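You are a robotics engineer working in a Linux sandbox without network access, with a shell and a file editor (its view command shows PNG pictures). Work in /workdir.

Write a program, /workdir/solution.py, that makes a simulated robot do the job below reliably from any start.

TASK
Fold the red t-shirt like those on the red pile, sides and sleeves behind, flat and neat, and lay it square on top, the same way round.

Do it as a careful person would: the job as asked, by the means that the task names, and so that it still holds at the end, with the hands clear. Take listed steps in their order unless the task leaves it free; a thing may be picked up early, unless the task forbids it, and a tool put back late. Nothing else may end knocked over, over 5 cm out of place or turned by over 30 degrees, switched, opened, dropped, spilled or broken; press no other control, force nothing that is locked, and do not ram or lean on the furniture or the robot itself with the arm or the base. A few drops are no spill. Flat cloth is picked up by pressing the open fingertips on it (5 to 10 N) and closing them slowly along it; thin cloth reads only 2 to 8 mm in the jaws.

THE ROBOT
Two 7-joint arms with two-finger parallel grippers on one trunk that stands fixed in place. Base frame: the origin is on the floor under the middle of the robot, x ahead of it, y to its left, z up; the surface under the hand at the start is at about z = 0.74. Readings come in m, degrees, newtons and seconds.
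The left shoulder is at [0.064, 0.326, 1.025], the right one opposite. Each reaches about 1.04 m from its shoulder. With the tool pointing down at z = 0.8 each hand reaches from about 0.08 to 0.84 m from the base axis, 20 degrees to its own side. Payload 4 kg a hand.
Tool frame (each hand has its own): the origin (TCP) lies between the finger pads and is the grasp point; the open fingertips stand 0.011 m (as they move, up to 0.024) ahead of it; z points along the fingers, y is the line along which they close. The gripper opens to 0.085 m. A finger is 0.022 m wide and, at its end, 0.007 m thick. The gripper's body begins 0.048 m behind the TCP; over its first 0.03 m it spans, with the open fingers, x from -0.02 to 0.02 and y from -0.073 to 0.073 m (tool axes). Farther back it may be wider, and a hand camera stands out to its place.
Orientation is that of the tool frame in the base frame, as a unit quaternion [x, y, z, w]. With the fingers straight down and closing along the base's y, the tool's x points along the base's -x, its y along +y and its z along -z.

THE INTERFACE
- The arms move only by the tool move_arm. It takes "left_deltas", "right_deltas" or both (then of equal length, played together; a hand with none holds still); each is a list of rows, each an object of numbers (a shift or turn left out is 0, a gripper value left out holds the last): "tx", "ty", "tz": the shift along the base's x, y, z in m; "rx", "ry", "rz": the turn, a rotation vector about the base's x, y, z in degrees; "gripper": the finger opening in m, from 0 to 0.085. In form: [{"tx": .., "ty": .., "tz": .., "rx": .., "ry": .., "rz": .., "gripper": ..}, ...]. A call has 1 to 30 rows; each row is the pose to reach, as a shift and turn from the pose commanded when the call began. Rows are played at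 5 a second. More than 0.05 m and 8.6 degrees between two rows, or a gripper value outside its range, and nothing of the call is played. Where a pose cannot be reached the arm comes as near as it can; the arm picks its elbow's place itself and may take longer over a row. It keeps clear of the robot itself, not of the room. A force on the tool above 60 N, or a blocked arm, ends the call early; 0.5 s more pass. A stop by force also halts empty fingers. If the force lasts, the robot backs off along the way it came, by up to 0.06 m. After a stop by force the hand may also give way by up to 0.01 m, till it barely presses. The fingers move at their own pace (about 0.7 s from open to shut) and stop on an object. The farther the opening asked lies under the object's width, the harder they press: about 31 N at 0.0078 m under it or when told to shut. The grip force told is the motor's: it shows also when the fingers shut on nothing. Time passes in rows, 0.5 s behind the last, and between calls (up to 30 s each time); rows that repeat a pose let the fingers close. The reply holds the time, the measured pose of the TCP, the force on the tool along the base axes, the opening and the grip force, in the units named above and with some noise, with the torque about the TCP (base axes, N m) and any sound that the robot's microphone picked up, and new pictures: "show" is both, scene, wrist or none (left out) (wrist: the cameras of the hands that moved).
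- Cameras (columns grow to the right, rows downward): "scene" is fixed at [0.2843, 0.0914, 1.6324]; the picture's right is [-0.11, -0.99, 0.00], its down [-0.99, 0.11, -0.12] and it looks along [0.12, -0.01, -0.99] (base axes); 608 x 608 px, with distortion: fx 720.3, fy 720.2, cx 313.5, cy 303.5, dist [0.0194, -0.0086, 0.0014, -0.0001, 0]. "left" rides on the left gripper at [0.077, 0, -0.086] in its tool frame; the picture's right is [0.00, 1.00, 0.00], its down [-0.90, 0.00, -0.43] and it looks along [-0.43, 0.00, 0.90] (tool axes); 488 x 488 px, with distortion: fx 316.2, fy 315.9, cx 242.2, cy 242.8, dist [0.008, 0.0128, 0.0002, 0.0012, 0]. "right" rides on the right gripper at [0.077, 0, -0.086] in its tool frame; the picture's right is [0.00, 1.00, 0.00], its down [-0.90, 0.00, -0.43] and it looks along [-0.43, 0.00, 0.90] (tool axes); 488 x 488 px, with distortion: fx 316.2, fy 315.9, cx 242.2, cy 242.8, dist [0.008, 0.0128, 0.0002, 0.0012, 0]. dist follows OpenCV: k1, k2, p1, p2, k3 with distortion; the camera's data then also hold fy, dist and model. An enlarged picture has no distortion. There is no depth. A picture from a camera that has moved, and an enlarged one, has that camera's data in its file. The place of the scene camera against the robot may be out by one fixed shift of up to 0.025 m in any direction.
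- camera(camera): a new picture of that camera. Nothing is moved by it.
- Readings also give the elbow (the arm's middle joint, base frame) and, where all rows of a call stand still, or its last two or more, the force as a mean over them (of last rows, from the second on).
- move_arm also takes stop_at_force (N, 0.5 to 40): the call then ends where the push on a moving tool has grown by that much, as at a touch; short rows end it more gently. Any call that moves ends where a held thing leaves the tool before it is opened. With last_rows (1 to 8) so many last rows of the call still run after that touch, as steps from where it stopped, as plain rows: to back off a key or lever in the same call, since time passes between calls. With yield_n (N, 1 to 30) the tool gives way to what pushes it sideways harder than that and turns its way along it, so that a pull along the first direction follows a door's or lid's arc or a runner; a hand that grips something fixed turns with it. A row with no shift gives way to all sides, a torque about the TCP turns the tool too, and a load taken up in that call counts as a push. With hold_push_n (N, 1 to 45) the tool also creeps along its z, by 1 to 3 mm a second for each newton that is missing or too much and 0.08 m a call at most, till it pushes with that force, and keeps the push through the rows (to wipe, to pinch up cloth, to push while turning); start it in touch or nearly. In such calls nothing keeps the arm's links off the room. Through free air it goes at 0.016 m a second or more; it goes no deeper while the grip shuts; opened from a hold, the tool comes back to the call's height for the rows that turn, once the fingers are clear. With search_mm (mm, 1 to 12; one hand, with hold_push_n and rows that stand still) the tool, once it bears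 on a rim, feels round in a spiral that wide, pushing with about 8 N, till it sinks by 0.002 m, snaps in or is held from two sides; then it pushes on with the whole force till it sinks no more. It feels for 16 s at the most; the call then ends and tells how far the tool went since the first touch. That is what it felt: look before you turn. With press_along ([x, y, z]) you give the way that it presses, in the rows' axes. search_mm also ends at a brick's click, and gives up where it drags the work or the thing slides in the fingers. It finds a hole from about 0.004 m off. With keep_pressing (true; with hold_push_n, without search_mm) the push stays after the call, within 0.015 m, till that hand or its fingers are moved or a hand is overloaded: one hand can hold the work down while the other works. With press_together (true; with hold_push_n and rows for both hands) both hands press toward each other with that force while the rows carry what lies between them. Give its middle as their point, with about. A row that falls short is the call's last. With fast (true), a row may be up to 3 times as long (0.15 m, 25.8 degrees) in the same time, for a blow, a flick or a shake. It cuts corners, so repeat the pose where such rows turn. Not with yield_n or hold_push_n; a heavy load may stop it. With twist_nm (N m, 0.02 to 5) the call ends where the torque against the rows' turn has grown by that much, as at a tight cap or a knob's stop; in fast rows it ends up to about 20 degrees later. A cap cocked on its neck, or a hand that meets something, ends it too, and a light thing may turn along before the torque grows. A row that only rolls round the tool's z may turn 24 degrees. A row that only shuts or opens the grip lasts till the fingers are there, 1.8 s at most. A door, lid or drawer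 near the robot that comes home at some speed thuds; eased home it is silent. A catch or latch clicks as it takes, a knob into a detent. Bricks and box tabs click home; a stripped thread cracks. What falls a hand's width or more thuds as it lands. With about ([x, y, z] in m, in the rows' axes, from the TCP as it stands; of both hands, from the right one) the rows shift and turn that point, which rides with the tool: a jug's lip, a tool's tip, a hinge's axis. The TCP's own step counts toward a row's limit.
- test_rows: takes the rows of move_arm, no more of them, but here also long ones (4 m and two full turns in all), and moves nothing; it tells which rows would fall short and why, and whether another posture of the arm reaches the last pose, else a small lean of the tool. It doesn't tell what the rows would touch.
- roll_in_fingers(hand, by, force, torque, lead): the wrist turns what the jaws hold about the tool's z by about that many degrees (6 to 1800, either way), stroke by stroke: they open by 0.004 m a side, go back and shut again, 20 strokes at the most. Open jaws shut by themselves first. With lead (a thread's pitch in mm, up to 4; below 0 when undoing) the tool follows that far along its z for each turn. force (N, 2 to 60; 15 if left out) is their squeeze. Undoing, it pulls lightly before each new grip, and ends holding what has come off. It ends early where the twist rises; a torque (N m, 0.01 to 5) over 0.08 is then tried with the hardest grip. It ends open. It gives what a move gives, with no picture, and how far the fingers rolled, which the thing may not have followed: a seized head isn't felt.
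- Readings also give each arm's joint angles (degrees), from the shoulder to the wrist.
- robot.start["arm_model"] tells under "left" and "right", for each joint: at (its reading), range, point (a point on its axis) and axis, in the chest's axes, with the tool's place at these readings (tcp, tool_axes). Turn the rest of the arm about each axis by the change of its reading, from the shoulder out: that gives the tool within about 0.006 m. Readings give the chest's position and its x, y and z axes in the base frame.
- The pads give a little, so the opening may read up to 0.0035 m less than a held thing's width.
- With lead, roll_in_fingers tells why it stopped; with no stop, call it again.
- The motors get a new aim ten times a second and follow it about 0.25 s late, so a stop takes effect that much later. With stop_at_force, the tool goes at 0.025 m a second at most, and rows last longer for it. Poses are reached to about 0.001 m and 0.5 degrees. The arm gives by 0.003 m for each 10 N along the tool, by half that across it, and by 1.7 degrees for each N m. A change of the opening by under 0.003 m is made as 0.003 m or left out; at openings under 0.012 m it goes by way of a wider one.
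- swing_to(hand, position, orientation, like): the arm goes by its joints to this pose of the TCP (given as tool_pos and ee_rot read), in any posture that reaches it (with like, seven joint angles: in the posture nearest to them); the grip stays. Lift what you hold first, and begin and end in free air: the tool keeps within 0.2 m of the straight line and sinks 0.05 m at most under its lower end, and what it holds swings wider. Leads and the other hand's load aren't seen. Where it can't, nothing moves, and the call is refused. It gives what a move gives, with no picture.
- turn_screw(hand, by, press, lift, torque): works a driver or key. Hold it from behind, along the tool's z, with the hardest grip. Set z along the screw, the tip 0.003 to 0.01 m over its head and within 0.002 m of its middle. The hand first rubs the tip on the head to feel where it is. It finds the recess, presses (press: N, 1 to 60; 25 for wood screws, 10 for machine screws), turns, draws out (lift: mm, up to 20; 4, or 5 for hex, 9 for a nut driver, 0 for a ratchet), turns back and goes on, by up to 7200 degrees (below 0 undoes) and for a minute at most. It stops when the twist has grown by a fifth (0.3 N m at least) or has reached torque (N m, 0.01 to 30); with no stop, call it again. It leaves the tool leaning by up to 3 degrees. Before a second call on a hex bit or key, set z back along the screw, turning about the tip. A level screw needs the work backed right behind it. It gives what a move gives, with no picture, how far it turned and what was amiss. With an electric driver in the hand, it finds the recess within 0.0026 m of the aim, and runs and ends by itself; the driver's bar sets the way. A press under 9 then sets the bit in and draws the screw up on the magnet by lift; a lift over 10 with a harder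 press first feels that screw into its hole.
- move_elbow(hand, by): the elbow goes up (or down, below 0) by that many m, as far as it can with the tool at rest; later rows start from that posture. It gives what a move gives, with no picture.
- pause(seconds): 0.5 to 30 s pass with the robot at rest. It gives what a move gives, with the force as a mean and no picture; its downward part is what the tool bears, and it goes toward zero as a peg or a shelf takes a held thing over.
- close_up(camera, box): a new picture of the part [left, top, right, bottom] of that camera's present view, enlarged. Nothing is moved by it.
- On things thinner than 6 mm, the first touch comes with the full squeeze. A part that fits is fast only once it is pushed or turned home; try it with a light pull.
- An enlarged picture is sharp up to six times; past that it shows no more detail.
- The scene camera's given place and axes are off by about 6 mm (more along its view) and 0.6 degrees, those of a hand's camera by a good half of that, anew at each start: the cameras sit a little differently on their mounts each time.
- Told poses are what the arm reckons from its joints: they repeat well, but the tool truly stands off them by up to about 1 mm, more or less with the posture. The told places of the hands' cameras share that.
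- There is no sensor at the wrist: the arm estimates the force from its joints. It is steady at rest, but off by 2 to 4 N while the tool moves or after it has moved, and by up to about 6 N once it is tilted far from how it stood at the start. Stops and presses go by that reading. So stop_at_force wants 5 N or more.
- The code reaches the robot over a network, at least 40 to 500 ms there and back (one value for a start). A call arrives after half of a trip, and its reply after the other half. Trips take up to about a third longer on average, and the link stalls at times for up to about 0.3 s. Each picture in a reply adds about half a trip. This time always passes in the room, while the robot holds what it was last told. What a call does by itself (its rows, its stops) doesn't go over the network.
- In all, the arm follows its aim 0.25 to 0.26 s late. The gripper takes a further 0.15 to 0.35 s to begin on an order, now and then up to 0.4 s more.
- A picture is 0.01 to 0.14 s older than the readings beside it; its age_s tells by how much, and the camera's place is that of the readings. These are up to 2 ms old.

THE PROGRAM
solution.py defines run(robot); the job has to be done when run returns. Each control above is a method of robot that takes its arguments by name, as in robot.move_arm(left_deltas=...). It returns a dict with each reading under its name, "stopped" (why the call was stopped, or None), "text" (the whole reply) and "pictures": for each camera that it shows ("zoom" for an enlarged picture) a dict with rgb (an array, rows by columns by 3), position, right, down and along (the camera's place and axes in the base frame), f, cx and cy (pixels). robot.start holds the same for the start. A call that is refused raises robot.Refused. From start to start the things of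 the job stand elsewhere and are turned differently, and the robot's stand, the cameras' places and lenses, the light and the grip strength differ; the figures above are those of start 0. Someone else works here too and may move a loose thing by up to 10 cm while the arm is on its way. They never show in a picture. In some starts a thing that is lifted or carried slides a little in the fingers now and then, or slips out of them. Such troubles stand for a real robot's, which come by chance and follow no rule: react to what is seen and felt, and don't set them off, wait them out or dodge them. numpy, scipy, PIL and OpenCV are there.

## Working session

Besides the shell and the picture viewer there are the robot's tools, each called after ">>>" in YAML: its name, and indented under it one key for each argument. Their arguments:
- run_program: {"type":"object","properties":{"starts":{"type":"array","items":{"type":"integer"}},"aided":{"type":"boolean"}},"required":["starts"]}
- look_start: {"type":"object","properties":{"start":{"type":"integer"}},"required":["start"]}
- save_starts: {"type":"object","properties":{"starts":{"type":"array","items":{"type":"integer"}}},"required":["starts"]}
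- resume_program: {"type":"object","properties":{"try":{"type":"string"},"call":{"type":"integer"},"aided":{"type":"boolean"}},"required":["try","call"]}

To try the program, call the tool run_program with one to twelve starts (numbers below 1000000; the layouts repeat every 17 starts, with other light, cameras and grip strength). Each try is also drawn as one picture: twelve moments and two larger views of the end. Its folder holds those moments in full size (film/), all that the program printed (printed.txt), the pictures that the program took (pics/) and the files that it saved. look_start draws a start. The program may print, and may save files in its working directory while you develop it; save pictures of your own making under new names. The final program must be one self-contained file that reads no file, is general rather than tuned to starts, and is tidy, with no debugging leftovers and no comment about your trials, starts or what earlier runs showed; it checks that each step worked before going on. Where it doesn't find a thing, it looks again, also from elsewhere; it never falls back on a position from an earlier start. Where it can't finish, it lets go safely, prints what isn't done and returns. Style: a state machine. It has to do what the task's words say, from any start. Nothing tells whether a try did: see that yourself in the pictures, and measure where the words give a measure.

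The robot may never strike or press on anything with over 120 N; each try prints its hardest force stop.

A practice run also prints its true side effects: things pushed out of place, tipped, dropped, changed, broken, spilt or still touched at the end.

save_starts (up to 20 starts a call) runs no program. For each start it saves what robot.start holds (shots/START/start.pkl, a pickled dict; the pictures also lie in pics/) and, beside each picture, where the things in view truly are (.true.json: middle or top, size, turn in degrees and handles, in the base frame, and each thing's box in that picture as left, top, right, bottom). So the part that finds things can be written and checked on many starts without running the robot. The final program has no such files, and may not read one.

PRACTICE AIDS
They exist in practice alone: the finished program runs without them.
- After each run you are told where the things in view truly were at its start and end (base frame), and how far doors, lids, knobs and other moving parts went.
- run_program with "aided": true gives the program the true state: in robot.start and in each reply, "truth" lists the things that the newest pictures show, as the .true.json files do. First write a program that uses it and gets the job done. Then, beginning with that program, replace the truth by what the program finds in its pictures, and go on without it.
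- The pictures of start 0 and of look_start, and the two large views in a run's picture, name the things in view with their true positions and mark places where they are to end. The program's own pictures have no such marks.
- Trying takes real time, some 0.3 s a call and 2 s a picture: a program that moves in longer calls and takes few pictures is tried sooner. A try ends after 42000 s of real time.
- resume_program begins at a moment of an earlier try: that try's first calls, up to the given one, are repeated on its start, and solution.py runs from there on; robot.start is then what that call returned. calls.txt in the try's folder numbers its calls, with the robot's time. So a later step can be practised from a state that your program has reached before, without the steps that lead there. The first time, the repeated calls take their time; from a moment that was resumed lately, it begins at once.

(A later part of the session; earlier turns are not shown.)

```bash
cd /workdir; cat src/c_see.py
```

```text
# ---------------------------------------------------------------- seeing

def redness(rgb):
    rgb = cv2.GaussianBlur(rgb.astype(np.float32), (0, 0), 0.7)
    return (rgb[..., 0] - rgb[..., 1]) / (rgb[..., 0] + rgb[..., 1] + 12)


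def project(picture, points):
    """Pixels of points in the base frame; far outside for those behind the camera."""
    offset = np.asarray(points) - np.asarray(picture["position"])
    depth = offset @ np.asarray(picture["along"])
    x = offset @ np.asarray(picture["right"]) / np.maximum(depth, 1e-3)
    y = offset @ np.asarray(picture["down"]) / np.maximum(depth, 1e-3)
    k = picture.get("dist")
    if k is not None:
        r2 = np.minimum(x * x + y * y, 2.0)
        scale = 1 + k[0] * r2 + k[1] * r2 * r2
        x, y = (x * scale + 2 * k[2] * x * y + k[3] * (r2 + 2 * x * x),
                y * scale + 2 * k[3] * x * y + k[2] * (r2 + 2 * y * y))
    pixels = np.stack([picture["f"] * x + picture["cx"],
                       picture.get("fy", picture["f"]) * y + picture["cy"]], -1)
    return np.where((depth > 0.02)[..., None], np.clip(pixels, -1e4, 1e4), -1e4)


def past_fingers(picture):
    """A weight for each pixel of a hand camera: none where the gripper is in the way."""
    rows, cols = picture["rgb"].shape[:2]
    x = np.abs(np.arange(cols) - picture["cx"])[None, :] / picture["f"]
    y = (np.arange(rows) - picture["cy"])[:, None] / picture["f"]
    gap = 0.29 - 4.0 * (OPEN - picture.get("opening", OPEN))
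    free = (y < 0.115) | ((x < gap) & (y < 0.52)) | (x > 0.52 + 1.1 * (y - 0.115))
    free[[0, -1], :] = False
    free[:, [0, -1]] = False
    return np.minimum(cv2.distanceTransform(free.astype(np.uint8), cv2.DIST_L2, 3) / 30, 1)


def disc(radius):
    size = 2 * max(int(round(radius)), 1) + 1
    return cv2.getStructuringElement(cv2.MORPH_ELLIPSE, (size, size))


class TopView:
    """Pictures of the hand cameras, laid together on a level plane at height z."""

    def __init__(self, pictures, z, low=(0.0, -1.3), high=(1.3, 1.3), cell=0.003):
        self.low, self.cell = np.array(low, float), cell
        self.xy = np.stack(np.meshgrid(*(np.arange(a, b, cell) for a, b in zip(low, high)),
                                       indexing="ij"), -1)
        points = np.dstack([self.xy, np.full(self.xy.shape[:2], z)])
        self.layers = []
        for picture in pictures:
            pixels = project(picture, points).astype(np.float32)
            planes = np.dstack([redness(picture["rgb"]), picture["rgb"].mean(2),
                                past_fingers(picture)]).astype(np.float32)
            red, grey, weight = cv2.split(cv2.remap(planes, pixels, None, cv2.INTER_LINEAR))
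            ray = points - np.asarray(picture["position"])
            weight = weight * (ray[..., 2] ** 2 / norm(ray) ** 3) ** 2
            self.layers.append((red, grey, weight))
        total = sum(weight for _, _, weight in self.layers)
        self.seen = total > 0
        self.red = sum(red * weight for red, _, weight in self.layers) / (total + 1e-12)
        self.grey = sum(grey * weight for _, grey, weight in self.layers) / (total + 1e-12)

    def sample(self, plane, points, order=1):
        index = (np.asarray(points, float) - self.low) / self.cell
        return ndimage.map_coordinates(np.asarray(plane, np.float32), np.moveaxis(index, -1, 0).reshape(2, -1),
                                       order=order).reshape(index.shape[:-1])

    def grow(self, mask, by):
        change = cv2.dilate if by > 0 else cv2.erode
        return change(mask.astype(np.uint8), disc(abs(by) / self.cell)) > 0

    def blobs(self, table=None, without=None, least=0.004):
        """The red things in view, largest first."""
        level = 0.28
        if table is not None:
            margin = table.margin(self.xy)
            level = np.where(margin > 0.012, 0.19, np.where(margin > -0.08, 0.29, 9))
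        red = self.red > level
        if without is not None:
            red &= ~without
        speck = 0.004 if table is None else self.cell
        red = self.grow(self.grow(red, -speck), speck)
        labels, count = ndimage.label(red)
        sizes = ndimage.sum(red, labels, range(1, count + 1)) * self.cell ** 2
        return [Blob(self, labels == k + 1) for k in np.argsort(-sizes) if sizes[k] > least]


class Blob:
    """One red thing in a top view, with the pale print on it."""

    def __init__(self, view, red):
        self.view = view
        self.mask = ndimage.binary_fill_holes(view.grow(view.grow(red, 0.006), -0.006) | red)
        self.points = view.xy[self.mask]
        self.area = len(self.points) * view.cell ** 2
        self.centre = self.points.mean(0)
        contours, _ = cv2.findContours(self.mask.astype(np.uint8), cv2.RETR_EXTERNAL, cv2.CHAIN_APPROX_NONE)
        self.outline = view.low + max(contours, key=len)[:, 0, ::-1] * view.cell
        inside = self.mask.astype(np.uint8)
        signed = cv2.distanceTransform(inside, cv2.DIST_L2, 5) - cv2.distanceTransform(1 - inside, cv2.DIST_L2, 5)
        self.signed = (signed - 0.5 * np.sign(signed)) * view.cell
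        self.whole = bool(view.seen[view.grow(self.mask, 0.01)].all())
        pale = (view.grow(self.mask, -0.008) & (view.red < 0.6 * np.median(view.red[red]))
                & (view.grey > 1.3 * np.median(view.grey[red])))
        self.print_points = view.xy[pale]
        self.print_area = len(self.print_points) * view.cell ** 2

    def mark(self, near):
        """The middle of the print that lies nearest, and the heading of its lines; None if there is none."""
        points = self.print_points
        for radius in (0.12, 0.09, 0.085):
            points = self.print_points[norm(self.print_points - near) < radius]
            if len(points) * self.view.cell ** 2 < 0.002:
                return None
            near = points.mean(0)
        return near, heading(np.linalg.eigh(np.cov(points.T))[1][:, 1])

    def tip(self, way):
        """The corner that reaches farthest along `way`, the way from it into the cloth, and
        whether the view ends there."""
        tip = self.outline[np.argmax(self.outline @ way)]
        inward = unit(self.points[norm(self.points - tip) < 0.04].mean(0) - tip)
        cut = self.view.sample(self.view.seen, tip + 0.008 * np.array([way, -inward])).min() < 0.5
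        return tip, inward, bool(cut)

    def sharpest(self, penalty):
        """The corner that stands out most, but for a `penalty` on the places of the outline."""
        size = 2 * int(0.03 / self.view.cell) + 1
        kernel = disc(size // 2).astype(np.float32)
        fill = self.view.sample(cv2.filter2D(self.mask.astype(np.float32), -1, kernel / kernel.sum()), self.outline)
        return self.outline[np.argmin(fill - 1.5 * norm(self.outline - self.centre) + penalty)]

    def grip_for(self, tip, opening):
        """Where to pinch this corner, and the way into the cloth, so that the fingers get no other cloth."""
        place = self.points[norm(self.points - tip) < 0.019].mean(0)
        inward = heading(self.points[norm(self.points - tip) < 0.03].mean(0) - tip)

        def foreign(angle):
            way = toward(angle)
            fingers = [place + 0.012 * way + side * (opening / 2 + 0.007) * left_of(way) for side in (1, -1)]
            return self.depth(fingers).max() + 1e-4 * abs(angle - inward)
        return place, toward(min(inward + np.arange(-30, 31, 5), key=foreign))

    def depth(self, points):
        """The distance of the points from the outline, positive inside."""
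        index = np.clip((np.asarray(points) - self.view.low) / self.view.cell, 0, np.array(self.mask.shape) - 1.001)
        return self.view.sample(self.signed, self.view.low + index * self.view.cell)

    def edge(self, start, way):
        """Where a ray from inside leaves the cloth."""
        points = start + np.arange(0, 0.8, 0.001)[:, None] * way
        inside = self.depth(points) > 0
        if not inside.any():
            raise Setback("the cloth is not where it was laid")
        first = inside.argmax()
        return points[first + np.append(inside[first:], False).argmin() - 1]


class Frame:
    """Axes on the table: `along` runs to the right and `back` away from the robot."""

    def __init__(self, corner, back):
        self.corner, self.back, self.along = corner, back, -left_of(back)

    def point(self, along, back):
        return self.corner + np.multiply.outer(along, self.along) + np.multiply.outer(back, self.back)

    def local(self, xy):
        offset = np.asarray(xy)[..., :2] - self.corner
        return offset @ self.along, offset @ self.back


class Table(Frame):
    """The table top, from its near left corner."""

    def __init__(self, corner, back, depth):
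        super().__init__(corner, back)
        self.depth = depth

    def margin(self, xy):
        along, back = self.local(xy)
        return np.minimum(along, np.minimum(back, self.depth - back))


def find_table(view, inside):
    """The table under the point `inside`, and whether its left end was seen."""
    edge = []
    for red, grey, weight in view.layers:
        seen = view.grow(weight > 0, -0.01) & ~view.grow(view.grow(red > 0.3, -0.006), 0.03)
        top = view.grow(view.grow((red < 0.11) & (grey > 95), -0.012), 0.012)
        edge.append(view.xy[seen & top & ~view.grow(top, -view.cell)])
    edge = np.concatenate(edge)
    best = (0, None, None)
    for angle in np.arange(-65, 65, 0.25):
        back = toward(angle)
        counts, bins = np.histogram(edge @ back, np.arange(0.1, max(inside @ back - 0.05, 0.15), 0.004))
        counts = np.convolve(counts, [1, 2, 1], "same")
        if counts.max() > best[0]:
            best = (counts.max(), back, bins[counts.argmax()] + 0.002)
    if best[0] * view.cell < 0.5:
        return None, False
    _, back, near = best
    along = -left_of(back)

    def first_edge(start, way, across):
        """How far from `start` the first straight step in brightness lies, and whether there is one."""
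        steps = np.arange(0, 1.4, view.cell)
        points = start + steps[:, None, None] * way + across[None, :, None] * left_of(way)
        strength = np.zeros(len(steps) - 4)
        seen_to = 0.0
        for red, grey, weight in view.layers:
            valid = view.sample(view.grow(weight > 0, -0.01) & ~view.grow(red > 0.3, 0.02), points) > 0.9
            value = np.log(view.sample(grey, points) + 10)
            change = np.where(valid[4:] & valid[:-4], value[4:] - value[:-4], np.nan)
            enough = np.isfinite(change).sum(1) > 0.4 * len(across)
            if enough.any():
                low, high = np.nanpercentile(change[enough], [25, 75], axis=1)
                strength[enough] = np.maximum(strength[enough], np.maximum(low, -high))
                seen_to = max(seen_to, steps[2:-2][enough].max())
        found = np.flatnonzero(strength > 0.05)
        if not len(found):
            return seen_to, False
        return steps[2 + found[0] + strength[found[0]:found[0] + 5].argmax()], True

    foot = inside + (near - inside @ back) * back
    across = np.arange(-0.22, 0.22, 0.01)
    depth = 0.5 + first_edge(foot + 0.5 * back - 0.15 * along, back, across)[0]
    to_left, left_seen = first_edge(foot + 0.33 * back, -along, across)
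    return Table(foot - to_left * along, back, depth), left_seen


class Packet:
    """A folded shirt seen from above: its middle, the way to its collar and its size."""

    def __init__(self, centre, up, width, length):
        self.centre, self.up, self.width, self.length = np.array(centre), np.array(up), width, length
        self.side = left_of(self.up)

    def point(self, up, side):
        return self.centre + up * self.up + side * self.side

    def local(self, xy):
        offset = np.asarray(xy)[..., :2] - self.centre
        return offset @ self.up, offset @ self.side

    def corners(self):
        return np.array([self.point(u * self.length / 2, s * self.width / 2)
                         for u, s in ((1, 1), (1, -1), (-1, -1), (-1, 1))])

    def distance(self, xy):
        """From its edge, negative inside."""
        up, side = self.local(xy)
        up, side = np.abs(up) - self.length / 2, np.abs(side) - self.width / 2
        return np.hypot(np.maximum(up, 0), np.maximum(side, 0)) + np.minimum(np.maximum(up, side), 0)

    def moved(self, by, turn=0.0):
        return Packet(self.centre + by, toward(heading(self.up) + turn), self.width, self.length)

    def drawn(self, place, to):
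        """How it comes to lie when this place of it is drawn straight to a point."""
        packet = self
        for steps in range(12, 0, -1):
            lever = packet.point(*place) - packet.centre
            step = (to - packet.point(*place)) / steps
            spin = left_of(lever) @ step / (0.125 ** 2 + lever @ lever)
            packet = packet.moved(step - spin * left_of(lever), np.degrees(spin))
        return packet

    def offset(self, goal):
        return norm(self.corners() - goal.corners()).max()


def fit_packet(blob, up=None):
    """The rectangle along the blob's sides and fold that ends at the collar's points. Unless
    `up` says roughly where the collar is, it is at the end whose edge is the more jagged."""
    centre, size, angle = cv2.minAreaRect(blob.outline.astype(np.float32))
    if (size[0] < size[1]) if up is None else abs(toward(angle) @ up) < 0.7:
        size, angle = size[::-1], angle + 90
    packet = Packet(centre, toward(angle), size[1], size[0])
    along, across = packet.local(blob.outline)
    roughness = []
    for end in (1, -1):
        rim = (end * along > packet.length / 2 - 0.045) & (np.abs(across) < 0.4 * packet.width)
        curve = np.polyfit(across[rim], along[rim], 2) if rim.sum() > 10 else [0]
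        roughness.append(np.std(along[rim] - np.polyval(curve, across[rim])) if rim.any() else 0)
    if roughness[1] > roughness[0] if up is None else packet.up @ up < 0:
        angle, along = angle + 180, -along
    body = blob.outline[along < packet.length / 2 - 0.06]

    def build(p):
        top = np.array(centre) + size[0] * toward(angle) / 2
        way = toward(p[0])
        return Packet(top + p[1] * left_of(way) - p[3] / 2 * way, way, p[2], p[3])

    packet = build(optimize.least_squares(lambda p: build(p).distance(body), [angle, 0, size[1], size[0]],
                                          loss="soft_l1", f_scale=0.003, x_scale=[100, 1, 1, 1]).x)
    along, across = packet.local(blob.outline)
    points = [along[(np.abs(sign * across - 0.07) < 0.05)].max(initial=0) for sign in (1, -1)]
    extra = np.mean(points) - packet.length / 2
    packet = Packet(packet.point(extra / 2, 0), packet.up, packet.width, packet.length + extra)
    packet.misfit = float(np.mean(np.abs(packet.distance(body))))
    return packet


def along_line(*corners):
    return np.concatenate([np.linspace(a, b, max(round(norm(np.subtract(b, a)) / 0.014), 1), endpoint=False)
                           for a, b in zip(corners, corners[1:])])


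class Pattern:
    """One half of the flat shirt, laid somewhere on the table. Its places are given from the
    middle of the hem, out to the side and up to the collar."""

    HEM, ARMPIT, CUFF, SLEEVE = (0.252, 0.0), (0.25, 0.423), (0.293, 0.408), (0.368, 0.527)
    SHOULDER, NECK = (0.206, 0.628), (0.075, 0.688)
    COLLAR = along_line((-0.097, 0.672), (-0.075, 0.688), (-0.04, 0.674), (0.0, 0.67), (0.04, 0.674), NECK, (0.097, 0.672))
    TOP = np.concatenate([COLLAR, COLLAR, along_line((0.097, 0.672), SHOULDER, (0.28, 0.582))])
    ARM = along_line((0.28, 0.582), SLEEVE, CUFF, ARMPIT, (0.25, 0.3))
    FOOT = along_line((-0.06, 0.0), HEM, (0.25, 0.38))
    BODY = np.array([(out, up) for out in (0.02, 0.1, 0.18) for up in np.arange(0.3, 0.62, 0.06)])

    def __init__(self, origin, angle, mirror):
        self.origin, self.angle, self.mirror = np.array(origin), angle, mirror
        self.up = toward(angle)
        self.out = mirror * left_of(self.up)

    def point(self, place):
        return self.origin + np.asarray(place) @ np.array([self.out, self.up])

    def misfit(self, blob, rim, shifts=np.zeros(2)):
        """The mean distance of this part of the pattern's edge from the outline."""
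        return np.minimum(np.abs(blob.depth(self.point(rim) + shifts[..., None, :])), 0.02).mean(-1)

    def uncovered(self, blob, places, shifts=np.zeros(2)):
        return np.clip(-blob.depth(self.point(places) + shifts[..., None, :]), 0, 0.02).mean(-1)

    def refined(self, blob, rim):
        pivot = rim.mean(0)

        def build(p):
            turned = Pattern((0, 0), self.angle + np.degrees(p[2] / 0.2), self.mirror)
            return Pattern(self.point(pivot) + p[:2] - turned.point(pivot), turned.angle, self.mirror)

        def residual(p):
            return np.append(blob.depth(build(p).point(rim)), 0.1 * p)

        return build(optimize.least_squares(residual, np.zeros(3), loss="cauchy", f_scale=0.005, max_nfev=25,
                                            jac=lambda p: optimize.approx_fprime(p, residual, 0.001)).x)


class Side:
    """One side of the shirt as it lies: `top` is the pattern fitted to collar and shoulder,
    `foot` the one fitted to the hem's corner (None if that does not lie open)."""

    def __init__(self, blob, top):
        self.top = top
        expected = top.point(Pattern.HEM)
        near = blob.outline[norm(blob.outline - expected) < 0.2]
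        self.corner, self.foot = None, None
        self.doubt = (top.misfit(blob, Pattern.TOP) + 0.3 * top.misfit(blob, Pattern.ARM)
                      + top.uncovered(blob, Pattern.BODY))
        if not len(near):
            self.doubt += 0.02
            return
        self.corner = near[np.argmax(near @ (0.5 * top.out - top.up))]
        self.doubt += 0.03 * norm(self.corner - expected)
        offsets = np.array([(out, up) for out in np.arange(-0.04, 0.07, 0.01) for up in np.arange(-0.06, 0.04, 0.01)])
        guesses = []
        for angle in top.angle + np.arange(-40, 41, 4):
            foot = Pattern((0, 0), angle, top.mirror)
            shifts = self.corner - foot.point(Pattern.HEM - offsets)
            misfit = foot.misfit(blob, Pattern.FOOT, shifts) + foot.uncovered(blob, [(0.2, 0.05), (0.1, 0.05)], shifts)
            guesses.append((misfit.min(), Pattern(shifts[misfit.argmin()], angle, top.mirror)))
        foot = min(guesses, key=lambda guess: guess[0])[1].refined(blob, Pattern.FOOT)
        if foot.misfit(blob, Pattern.FOOT) < 0.0032:
            self.foot = foot


def find_sides(blob):
    """The places where a side of the pattern fits the blob's outline, the surest first."""
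    anchors = blob.outline[::max(int(0.006 / blob.view.cell), 1)]
    guesses = []
    for mirror in (1, -1):
        for angle in range(0, 360, 4):
            top = Pattern((0, 0), angle, mirror)
            shifts = anchors - top.point(Pattern.NECK)
            misfit = (top.misfit(blob, Pattern.TOP, shifts) + 0.3 * top.misfit(blob, Pattern.ARM[::2], shifts)
                      + top.uncovered(blob, Pattern.BODY[::2], shifts))
            guesses.append((misfit.min(), Pattern(shifts[misfit.argmin()], angle, mirror)))
    tops = []
    for _, top in sorted(guesses, key=lambda guess: guess[0]):
        if len(tops) < 5 and all(t.mirror != top.mirror or norm(t.point(t.NECK) - top.point(t.NECK)) > 0.04 for t in tops):
            tops.append(top)
    return sorted((Side(blob, top.refined(blob, Pattern.TOP)) for top in tops), key=lambda side: side.doubt)
```

>>> run_program:
  starts: [0,1,2,4,5,6,7,10,11,12,13,16]
  aided: true

```text
start 0: the program ran to its end; ended at 218 s after 69 calls; force stops 0; side effects: st tee is still touched; picture: runs/010_start0/film.png
truly, at the start (base frame, m): red t-shirt middle [0.426, 0.16, 0.781], its own corners (two of the hem, then the upper outer ends) [[0.292, 0.21, 0.742], [0.427, 0.179, 0.741], [0.337, 0.086, 0.743], [0.36, 0.242, 0.741]], the middle of its top edge [0.567, 0.145, 0.749], 13% lying open
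truly, at the end (base frame, m): red t-shirt middle [0.453, 0.3, 0.76], its own corners (two of the hem, then the upper outer ends) [[0.481, 0.049, 0.751], [0.387, 0.063, 0.744], [0.479, 0.318, 0.76], [0.416, 0.336, 0.743]], the middle of its top edge [0.46, 0.536, 0.742], 29% lying open; folded red t-shirt middle [0.555, -0.382, 0.769], turned -91.0 degrees; folded red t-shirt middle [0.561, -0.392, 0.749], turned -93.0 degrees
setback in lay_by_side the cloth slipped out of the right hand
setback in take_opposite a hand fell short
too often take_opposite

start 1: the program ran to its end; ended at 299 s after 91 calls; force stops 0; side effects: none; picture: runs/010_start1/film.png
truly, at the start (base frame, m): red t-shirt middle [0.609, 0.198, 0.781], its own corners (two of the hem, then the upper outer ends) [[0.485, 0.27, 0.742], [0.613, 0.217, 0.741], [0.508, 0.141, 0.743], [0.558, 0.29, 0.741]], the middle of its top edge [0.744, 0.159, 0.749], 13% lying open; folded red t-shirt middle [0.704, -0.206, 0.769], turned -108.0 degrees
truly, at the end (base frame, m): red t-shirt middle [0.687, -0.218, 0.782], its own corners (two of the hem, then the upper outer ends) [[0.867, -0.091, 0.748], [0.716, -0.379, 0.742], [0.776, -0.371, 0.787], [0.828, -0.141, 0.787]], the middle of its top edge [0.852, -0.287, 0.781], 35% lying open; folded red t-shirt middle [0.704, -0.206, 0.769], turned -108.0 degrees; folded red t-shirt middle [0.704, -0.205, 0.749], turned -111.0 degrees
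too often square_up

start 2: the program ran to its end; ended at 241 s after 67 calls; force stops 0; side effects: st tee is still touched; picture: runs/010_start2/film.png
truly, at the start (base frame, m): red t-shirt middle [0.509, -0.376, 0.781], its own corners (two of the hem, then the upper outer ends) [[0.381, -0.311, 0.742], [0.512, -0.357, 0.741], [0.412, -0.439, 0.743], [0.452, -0.287, 0.741]], the middle of its top edge [0.646, -0.407, 0.749], 13% lying open; folded red t-shirt middle [0.589, -0.77, 0.769], turned -73.0 degrees; folded red t-shirt middle [0.593, -0.776, 0.749], turned -75.0 degrees
truly, at the end (base frame, m): red t-shirt middle [0.502, -0.213, 0.744], its own corners (two of the hem, then the upper outer ends) [[0.733, 0.126, 0.747], [0.308, 0.172, 0.742], [0.444, -0.353, 0.745], [0.782, -0.412, 0.745]], the middle of its top edge [0.449, -0.521, 0.742], 85% lying open; folded red t-shirt middle [0.589, -0.77, 0.769], turned -73.0 degrees; folded red t-shirt middle [0.593, -0.776, 0.749], turned -75.0 degrees
too late lay_by_side

start 4: the program ran to its end; ended at 226 s after 78 calls; force stops 0; side effects: st tee is still touched; picture: runs/010_start4/film.png
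truly, at the start (base frame, m): red t-shirt middle [0.413, -0.352, 0.781], its own corners (two of the hem, then the upper outer ends) [[0.275, -0.313, 0.742], [0.412, -0.333, 0.741], [0.33, -0.433, 0.743], [0.34, -0.276, 0.741]], the middle of its top edge [0.554, -0.356, 0.749], 13% lying open; folded red t-shirt middle [0.491, -0.733, 0.769], turned -97.0 degrees; folded red t-shirt middle [0.494, -0.744, 0.749], turned -100.0 degrees
truly, at the end (base frame, m): red t-shirt middle [0.621, -0.232, 0.745], its own corners (two of the hem, then the upper outer ends) [[0.751, 0.155, 0.745], [0.418, 0.075, 0.742], [0.37, -0.401, 0.741], [0.687, -0.322, 0.741]], the middle of its top edge [0.683, -0.532, 0.742], 79% lying open; folded red t-shirt middle [0.491, -0.733, 0.769], turned -97.0 degrees
too often lay_by_side

start 5: the program ran to its end; ended at 234 s after 74 calls; force stops 0; side effects: none; picture: runs/010_start5/film.png
truly, at the start (base frame, m): red t-shirt middle [0.486, 0.143, 0.781], its own corners (two of the hem, then the upper outer ends) [[0.352, 0.193, 0.742], [0.487, 0.162, 0.741], [0.397, 0.07, 0.743], [0.421, 0.225, 0.741]], the middle of its top edge [0.626, 0.127, 0.749], 13% lying open; folded red t-shirt middle [0.488, -0.279, 0.769], turned -97.0 degrees; folded red t-shirt middle [0.491, -0.291, 0.749], turned -100.0 degrees
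truly, at the end (base frame, m): red t-shirt middle [0.485, -0.279, 0.788], its own corners (two of the hem, then the upper outer ends) [[0.633, -0.154, 0.789], [0.511, -0.485, 0.742], [0.584, -0.402, 0.785], [0.609, -0.212, 0.783]], the middle of its top edge [0.687, -0.293, 0.773], 38% lying open; folded red t-shirt middle [0.488, -0.279, 0.769], turned -97.0 degrees; folded red t-shirt middle [0.491, -0.291, 0.749], turned -100.0 degrees
setback in square_up the fingers pinched nothing

start 6: the program ran to its end; ended at 210 s after 68 calls; force stops 0; side effects: st tee is still touched; picture: runs/010_start6/film.png
truly, at the start (base frame, m): red t-shirt middle [0.549, 0.065, 0.781], its own corners (two of the hem, then the upper outer ends) [[0.42, 0.127, 0.742], [0.552, 0.084, 0.741], [0.453, 0.0, 0.743], [0.491, 0.153, 0.741]], the middle of its top edge [0.687, 0.037, 0.749], 13% lying open; folded red t-shirt middle [0.657, -0.333, 0.769], turned -110.0 degrees; folded red t-shirt middle [0.656, -0.333, 0.749], turned -112.0 degrees
truly, at the end (base frame, m): red t-shirt middle [0.477, 0.243, 0.758], its own corners (two of the hem, then the upper outer ends) [[0.549, -0.071, 0.752], [0.467, 0.136, 0.749], [0.451, 0.602, 0.748], [0.591, 0.068, 0.741]], the middle of its top edge [0.536, 0.331, 0.741], 29% lying open; folded red t-shirt middle [0.657, -0.333, 0.769], turned -110.0 degrees; folded red t-shirt middle [0.656, -0.333, 0.749], turned -112.0 degrees
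setback in inspect the fingers did not meet the table
setback in lay_by_side the cloth slipped out of the right hand
too often take_opposite

start 7: the program ran to its end; ended at 125 s after 45 calls; force stops 0; side effects: none; picture: runs/010_start7/film.png
truly, at the start (base frame, m): red t-shirt middle [0.56, 0.465, 0.781], its own corners (two of the hem, then the upper outer ends) [[0.44, 0.544, 0.742], [0.565, 0.483, 0.741], [0.456, 0.414, 0.743], [0.514, 0.56, 0.741]], the middle of its top edge [0.693, 0.419, 0.749], 13% lying open; folded red t-shirt middle [0.525, -0.012, 0.769], turned -68.0 degrees; folded red t-shirt middle [0.529, -0.024, 0.749], turned -71.0 degrees
truly, at the end (base frame, m): red t-shirt middle [0.48, 0.551, 0.748], its own corners (two of the hem, then the upper outer ends) [[0.28, 0.92, 0.742], [0.601, 0.65, 0.742], [0.263, 0.234, 0.744], [0.773, 0.677, 0.741]], the middle of its top edge [0.613, 0.334, 0.742], 58% lying open
setback in inspect the cloth lies out of reach
setback in inspect the cloth lies out of reach
setback in inspect the cloth lies out of reach
setback in inspect the cloth lies out of reach
setback in inspect the cloth lies out of reach
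setback in inspect the cloth lies out of reach
setback in inspect the cloth lies out of reach
setback in inspect the cloth lies out of reach
too often inspect

start 10: the program ran to its end; ended at 202 s after 66 calls; force stops 0; side effects: st tee is still touched; picture: runs/010_start10/film.png
truly, at the start (base frame, m): red t-shirt middle [0.592, -0.201, 0.781], its own corners (two of the hem, then the upper outer ends) [[0.475, -0.118, 0.742], [0.598, -0.183, 0.741], [0.487, -0.249, 0.743], [0.55, -0.104, 0.741]], the middle of its top edge [0.724, -0.252, 0.749], 13% lying open
truly, at the end (base frame, m): red t-shirt middle [0.587, -0.061, 0.745], its own corners (two of the hem, then the upper outer ends) [[0.818, 0.261, 0.742], [0.404, 0.32, 0.742], [0.562, -0.19, 0.741], [0.862, -0.277, 0.75]], the middle of its top edge [0.522, -0.369, 0.742], 82% lying open
too late lay_by_side

start 11: the program ran to its end; ended at 189 s after 60 calls; force stops 0; side effects: none; picture: runs/010_start11/film.png
truly, at the start (base frame, m): red t-shirt middle [0.451, 0.17, 0.781], its own corners (two of the hem, then the upper outer ends) [[0.335, 0.254, 0.742], [0.457, 0.188, 0.741], [0.346, 0.123, 0.743], [0.409, 0.267, 0.741]], the middle of its top edge [0.583, 0.119, 0.749], 13% lying open; folded red t-shirt middle [0.488, -0.253, 0.769], turned -106.0 degrees; folded red t-shirt middle [0.488, -0.254, 0.749], turned -108.0 degrees
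truly, at the end (base frame, m): red t-shirt middle [0.472, -0.261, 0.782], its own corners (two of the hem, then the upper outer ends) [[0.643, -0.094, 0.742], [0.507, -0.411, 0.763], [0.55, -0.427, 0.764], [0.618, -0.148, 0.792]], the middle of its top edge [0.64, -0.303, 0.781], 38% lying open; folded red t-shirt middle [0.488, -0.253, 0.769], turned -106.0 degrees; folded red t-shirt middle [0.488, -0.254, 0.749], turned -108.0 degrees

start 12: the program ran to its end; ended at 291 s after 88 calls; force stops 0; side effects: none; picture: runs/010_start12/film.png
truly, at the start (base frame, m): red t-shirt middle [0.391, -0.118, 0.781], its own corners (two of the hem, then the upper outer ends) [[0.248, -0.122, 0.742], [0.384, -0.1, 0.741], [0.336, -0.22, 0.743], [0.299, -0.067, 0.741]], the middle of its top edge [0.526, -0.08, 0.749], 13% lying open; folded red t-shirt middle [0.487, -0.45, 0.769], turned -80.0 degrees; folded red t-shirt middle [0.491, -0.449, 0.749], turned -83.0 degrees
truly, at the end (base frame, m): red t-shirt middle [0.5, -0.481, 0.788], its own corners (two of the hem, then the upper outer ends) [[0.574, -0.294, 0.779], [0.573, -0.607, 0.744], [0.631, -0.539, 0.793], [0.575, -0.355, 0.782]], the middle of its top edge [0.632, -0.478, 0.792], 34% lying open; folded red t-shirt middle [0.487, -0.45, 0.769], turned -80.0 degrees; folded red t-shirt middle [0.491, -0.449, 0.749], turned -83.0 degrees
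too often square_up

start 13: the program ran to its end; ended at 235 s after 71 calls; force stops 0; side effects: none; picture: runs/010_start13/film.png
truly, at the start (base frame, m): red t-shirt middle [0.424, -0.223, 0.781], its own corners (two of the hem, then the upper outer ends) [[0.28, -0.219, 0.742], [0.418, -0.205, 0.741], [0.362, -0.321, 0.743], [0.335, -0.166, 0.741]], the middle of its top edge [0.561, -0.193, 0.749], 13% lying open; folded red t-shirt middle [0.497, -0.558, 0.769], turned -96.0 degrees; folded red t-shirt middle [0.501, -0.572, 0.749], turned -98.0 degrees
truly, at the end (base frame, m): red t-shirt middle [0.489, -0.567, 0.786], its own corners (two of the hem, then the upper outer ends) [[0.592, -0.437, 0.781], [0.56, -0.74, 0.742], [0.605, -0.673, 0.783], [0.63, -0.411, 0.742]], the middle of its top edge [0.657, -0.608, 0.79], 34% lying open; folded red t-shirt middle [0.497, -0.558, 0.769], turned -96.0 degrees; folded red t-shirt middle [0.501, -0.572, 0.749], turned -98.0 degrees

start 16: the program ran to its end; ended at 208 s after 62 calls; force stops 0; side effects: none; picture: runs/010_start16/film.png
truly, at the start (base frame, m): red t-shirt middle [0.575, 0.111, 0.781], its own corners (two of the hem, then the upper outer ends) [[0.437, 0.149, 0.742], [0.574, 0.13, 0.741], [0.492, 0.03, 0.743], [0.502, 0.187, 0.741]], the middle of its top edge [0.716, 0.107, 0.749], 13% lying open
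truly, at the end (base frame, m): red t-shirt middle [0.478, 0.0, 0.753], its own corners (two of the hem, then the upper outer ends) [[0.428, 0.426, 0.742], [0.704, 0.124, 0.742], [0.352, -0.112, 0.749], [0.652, -0.075, 0.742]], the middle of its top edge [0.456, -0.232, 0.75], 43% lying open
setback in lay_by_side the cloth slipped out of the right hand
setback in take_opposite the cloth slipped out of the left hand
too often take_corner
```

```bash
cd /workdir; for k in 0 1 2 4 5 6 7 10 11 12 13 16; do echo "--- $k"; grep -E '^==|sides|first fold|strip|SETB|packet|drag' runs/010_start$k/log.txt | cut -c1-200 | tr '\n' ';' | sed 's/  */ /g; s/== /\n/g' ; echo; done
```

```text
--- 0

survey;
take_corner;
take_opposite;
lay_diagonal;
inspect; sides [(7.3, False, -53, 37), (17.2, False, -77, 13), (19.6, False, 83, 173)] print 0.005 area 0.188;
lay_by_side;
inspect; sides [(4.5, True, -81, -171), (14.5, False, -80, 10), (14.6, False, -102, -12)] print 0.0068 area 0.289;
lay_by_side;SETBACK the cloth slipped out of the right hand;
take_opposite;
take_opposite;SETBACK a hand fell short;
inspect; sides [(44.3, False, -86, -176), (44.4, False, 102, 12), (44.6, False, 20, 110)] print 0.0025 area 0.054;
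take_corner;
take_opposite;
--- 1

survey;
take_corner;
take_opposite;
lay_diagonal;
inspect; sides [(7.1, False, -53, 37), (16.9, False, -75, 15), (18.7, False, 79, 169)] print 0.0055 area 0.202;
lay_by_side;
inspect; sides [(6.6, True, -82, -172), (11.6, False, -81, 9), (13.0, False, -102, -12)] print 0.0069 area 0.292;
lay_by_side;
inspect; sides [(3.7, True, -94, -4), (16.0, False, 95, 5), (17.9, True, -74, -164)] print 0.0069 area 0.266; first fold 0.0017 [-0.021 -0.018 -0.016 -0.013 -0.013 -0.011 -0.008 -0.005 -0.003 -0.003] 0.001;
tuck_second_side;
fold_in_half; strip 0.285 0.683 0.0023;
square_up; packet [-0.002 -0.015] 1.9 0.022; drag [0. 0.12] [0.01 0.012];
square_up; packet [ 0.004 -0.013] -2.0 0.021; drag [0. 0.12] [-0.003 0.015];
square_up; packet [ 0.002 -0.011] -4.3 0.027; drag [0. 0.12] [-0.007 0.014];
square_up; packet [ 0. -0.012] -6.2 0.035; drag [0. 0.12] [-0.009 0.016];
square_up; packet [ 0.001 -0.009] -7.7 0.039; drag [ 0. -0.12] [0.017 0.002];
--- 2

survey;
take_corner;
take_opposite;
lay_diagonal;
inspect; sides [(7.4, False, -48, 42), (16.7, False, -69, 21), (32.3, False, -50, -140)] print 0.0039 area 0.203;
lay_by_side;
inspect; sides [(5.6, True, -81, -171), (13.6, False, -80, 10), (14.6, False, -102, -12)] print 0.0067 area 0.29;
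lay_by_side;
inspect; sides [(4.8, False, -91, -1), (14.5, False, 58, 148), (17.1, False, -70, -160)] print 0.0065 area 0.274;
lay_by_side;
inspect; sides [(5.6, False, -83, -173), (13.6, False, -80, 10), (14.8, False, -102, -12)] print 0.0065 area 0.292;
lay_by_side;
inspect; sides [(3.8, True, -96, -6), (12.8, False, -98, 172), (14.0, False, -76, -166)] print 0.0059 area 0.303;
--- 4

survey;
take_corner;
take_opposite;
lay_diagonal;
inspect; sides [(7.8, False, -49, 41), (16.3, False, -71, 19), (31.9, False, -51, -141)] print 0.0059 area 0.196;
lay_by_side;
inspect; sides [(5.2, True, -81, -171), (13.9, False, -101, -11), (14.6, False, -82, 8)] print 0.0069 area 0.29;
lay_by_side;
inspect; sides [(7.7, False, -91, -1), (15.4, False, 66, 156), (16.1, True, -94, 176)] print 0.0064 area 0.274;
lay_by_side;
inspect; sides [(9.9, False, -87, -177), (13.6, False, 89, 179), (14.7, False, 119, 29)] print 0.0037 area 0.268;
lay_by_side;
inspect; sides [(6.9, False, -90, 0), (15.0, False, 66, 156), (17.2, True, -70, -160)] print 0.0066 area 0.272;
lay_by_side;
inspect; sides [(9.1, True, -86, -176), (13.9, False, -83, 7), (15.7, False, 79, 169)] print 0.0061 area 0.276;
--- 5

survey;
take_corner;
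take_opposite;
lay_diagonal;
inspect; sides [(7.6, False, -43, 47), (16.4, False, -63, 27), (19.3, False, 64, -26)] print 0.0056 area 0.203;
lay_by_side;
inspect; sides [(6.2, True, -80, -170), (12.3, False, -99, -9), (14.4, False, -78, 12)] print 0.0067 area 0.289;
lay_by_side;
inspect; sides [(4.0, True, -89, 1), (17.2, False, 114, 24), (17.5, True, -69, -159)] print 0.0071 area 0.271; first fold 0.0022 [-0.011 -0.01 -0.006 -0.004 -0.003 -0.002 0. 0.001 0.005 0.01 ] 0.003;
tuck_second_side;
fold_in_half; strip 0.285 0.686 0.0027;
square_up; packet [0.002 0.007] 3.7 0.022; drag [ 0. -0.12] [-0.011 -0.005];SETBACK the fingers pinched nothing;
square_up; packet [0.003 0.007] 4.5 0.026; drag [-0.16 0. ] [-0.003 0.006];
square_up; packet [0.005 0.006] 2.7 0.018;
--- 6

survey;
take_corner;
take_opposite;
lay_diagonal;
inspect; sides [(6.8, False, -48, 42), (15.7, False, -71, 19), (31.9, False, -51, -141)] print 0.0043 area 0.198;SETBACK the fingers did not meet the table;
inspect; sides [(7.1, False, -48, 42), (14.0, False, -72, 18), (31.7, False, -51, -141)] print 0.0044 area 0.2;
lay_by_side;SETBACK the cloth slipped out of the right hand;
take_opposite;
take_opposite;
lay_diagonal;
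inspect; sides [(18.3, False, 46, -44), (18.6, False, 57, -33), (18.9, False, 70, -20)] print 0.0001 area 0.148;
take_corner;
take_opposite;
--- 7

survey;
take_corner;
take_opposite;
lay_diagonal;
inspect; sides [(6.7, False, -48, 42), (16.7, False, -70, 20), (32.5, False, -29, -119)] print 0.0032 area 0.195;SETBACK the cloth lies out of reach;
inspect; sides [(7.0, False, -48, 42), (16.9, False, -69, 21), (32.3, False, -29, -119)] print 0.0035 area 0.195;SETBACK the cloth lies out of reach;
inspect; sides [(6.7, False, -48, 42), (17.1, False, -70, 20), (32.5, False, -29, -119)] print 0.0034 area 0.195;SETBACK the cloth lies out of reach;
inspect; sides [(7.0, False, -49, 41), (16.7, False, -69, 21), (32.3, False, -29, -119)] print 0.0034 area 0.195;SETBACK the cloth lies out of reach;
inspect; sides [(6.8, False, -48, 42), (17.0, False, -69, 21), (32.3, False, -29, -119)] print 0.0034 area 0.195;SETBACK the cloth lies out of reach;
inspect; sides [(7.0, False, -48, 42), (16.5, False, -69, 21), (32.3, False, -29, -119)] print 0.0035 area 0.196;SETBACK the cloth lies out of reach;
inspect; sides [(6.8, False, -48, 42), (16.9, False, -70, 20), (32.5, False, -29, -119)] print 0.0036 area 0.195;SETBACK the cloth lies out of reach;
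inspect; sides [(6.9, False, -49, 41), (16.7, False, -69, 21), (32.4, False, -29, -119)] print 0.0033 area 0.195;SETBACK the cloth lies out of reach;
--- 10

survey;
take_corner;
take_opposite;
lay_diagonal;
inspect; sides [(7.8, False, -55, 35), (16.7, False, -79, 11), (34.8, False, -36, -126)] print 0.003 area 0.182;
lay_by_side;
inspect; sides [(4.6, True, -80, -170), (12.6, False, -80, 10), (13.5, False, -101, -11)] print 0.0067 area 0.3;
lay_by_side;
inspect; sides [(5.4, False, -92, -2), (16.4, False, -72, -162), (16.6, False, 61, 151)] print 0.0067 area 0.274;
lay_by_side;
inspect; sides [(5.5, False, -82, -172), (13.0, False, -82, 8), (13.4, False, -102, -12)] print 0.0067 area 0.301;
lay_by_side;
inspect; sides [(4.5, False, -98, -8), (15.0, False, -77, -167), (15.6, False, -98, 172)] print 0.0065 area 0.294;
--- 11

survey;
take_corner;
take_opposite;
lay_diagonal;
inspect; sides [(7.0, False, -49, 41), (15.9, False, -70, 20), (20.0, False, 58, -32)] print 0.0046 area 0.203;
lay_by_side;
inspect; sides [(6.4, True, -80, -170), (11.5, False, -101, -11), (12.7, False, -79, 11)] print 0.0065 area 0.299;
lay_by_side;
inspect; sides [(4.5, True, -85, 5), (17.0, False, 119, 29), (17.9, True, -64, -154)] print 0.0065 area 0.267; first fold 0.003 [-0.014 -0.014 -0.014 -0.013 -0.015 -0.011 -0.013 -0.013 -0.012 -0.008] 0.003;
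tuck_second_side;
fold_in_half; strip 0.29 0.685 0.0019;
square_up; packet [-0.003 -0.007] 3.0 0.02;
--- 12

survey;
take_corner;
take_opposite;
lay_diagonal;
inspect; sides [(7.6, False, -56, 34), (15.8, False, -79, 11), (15.8, False, -78, 12)] print 0.0035 area 0.18;
lay_by_side;
inspect; sides [(6.4, True, -81, -171), (13.4, False, -101, -11), (13.5, False, -80, 10)] print 0.0065 area 0.295;
lay_by_side;
inspect; sides [(4.3, True, -94, -4), (18.3, True, -74, -164), (18.6, False, 108, 18)] print 0.0065 area 0.261; first fold 0.004 [-0.014 -0.019 -0.018 -0.02 -0.019 -0.022 -0.021 -0.021 -0.022 -0.024] 0.002;
tuck_second_side;
fold_in_half; strip 0.273 0.671 0.0025;
square_up; packet [0.005 0.008] 10.2 0.051; drag [ 0. -0.12] [-0.025 -0.014];
square_up; packet [0.001 0.002] 8.9 0.038; drag [ 0. -0.12] [-0.019 -0.006];
square_up; packet [-0.005 -0. ] 7.5 0.033; drag [ 0. -0.12] [-0.011 -0.003];
square_up; packet [-0.008 0. ] 9.8 0.045; drag [ 0. -0.12] [-0.012 -0.004];
square_up; packet [-0.01 -0.004] 5.2 0.031; drag [0.16 0. ] [ 0.012 -0.009];
--- 13

survey;
take_corner;
take_opposite;
lay_diagonal;
inspect; sides [(7.7, False, -48, 42), (17.4, False, -70, 20), (32.4, False, -51, -141)] print 0.0049 area 0.199;
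lay_by_side;
inspect; sides [(4.8, True, -79, -169), (13.5, False, -100, -10), (14.0, False, -79, 11)] print 0.0069 area 0.297;
lay_by_side;
inspect; sides [(5.0, True, -93, -3), (16.2, False, 111, 21), (18.4, True, -72, -162)] print 0.0068 area 0.267; first fold 0.0031 [-0.004 -0.008 -0.011 -0.015 -0.016 -0.019 -0.019 -0.02 -0.021 -0.018] 0.005;
tuck_second_side;
fold_in_half; strip 0.287 0.686 0.0021;
square_up; packet [ 0.013 -0.007] 7.9 0.045; drag [ 0. -0.12] [-0.029 0.008];
square_up; packet [ 0.01 -0.006] 5.9 0.035; drag [ 0. -0.12] [-0.022 0.008];
square_up; packet [ 0.007 -0.002] 2.4 0.016;
--- 16

survey;
take_corner;
take_opposite;
lay_diagonal;
inspect; sides [(8.1, False, -49, 41), (17.1, False, -72, 18), (32.4, False, -52, -142)] print 0.0051 area 0.2;
lay_by_side;SETBACK the cloth slipped out of the right hand;
take_opposite;
take_opposite;
lay_diagonal;
inspect; sides [(15.6, False, 58, -32), (18.7, False, 67, -23), (19.4, False, -70, 20)] print 0.0009 area 0.163;
take_corner;
take_opposite;SETBACK the cloth slipped out of the left hand;
inspect; sides [(18.1, False, -106, 164), (19.3, False, -63, 27), (19.5, False, -40, 50)] print 0.0008 area 0.146;
```

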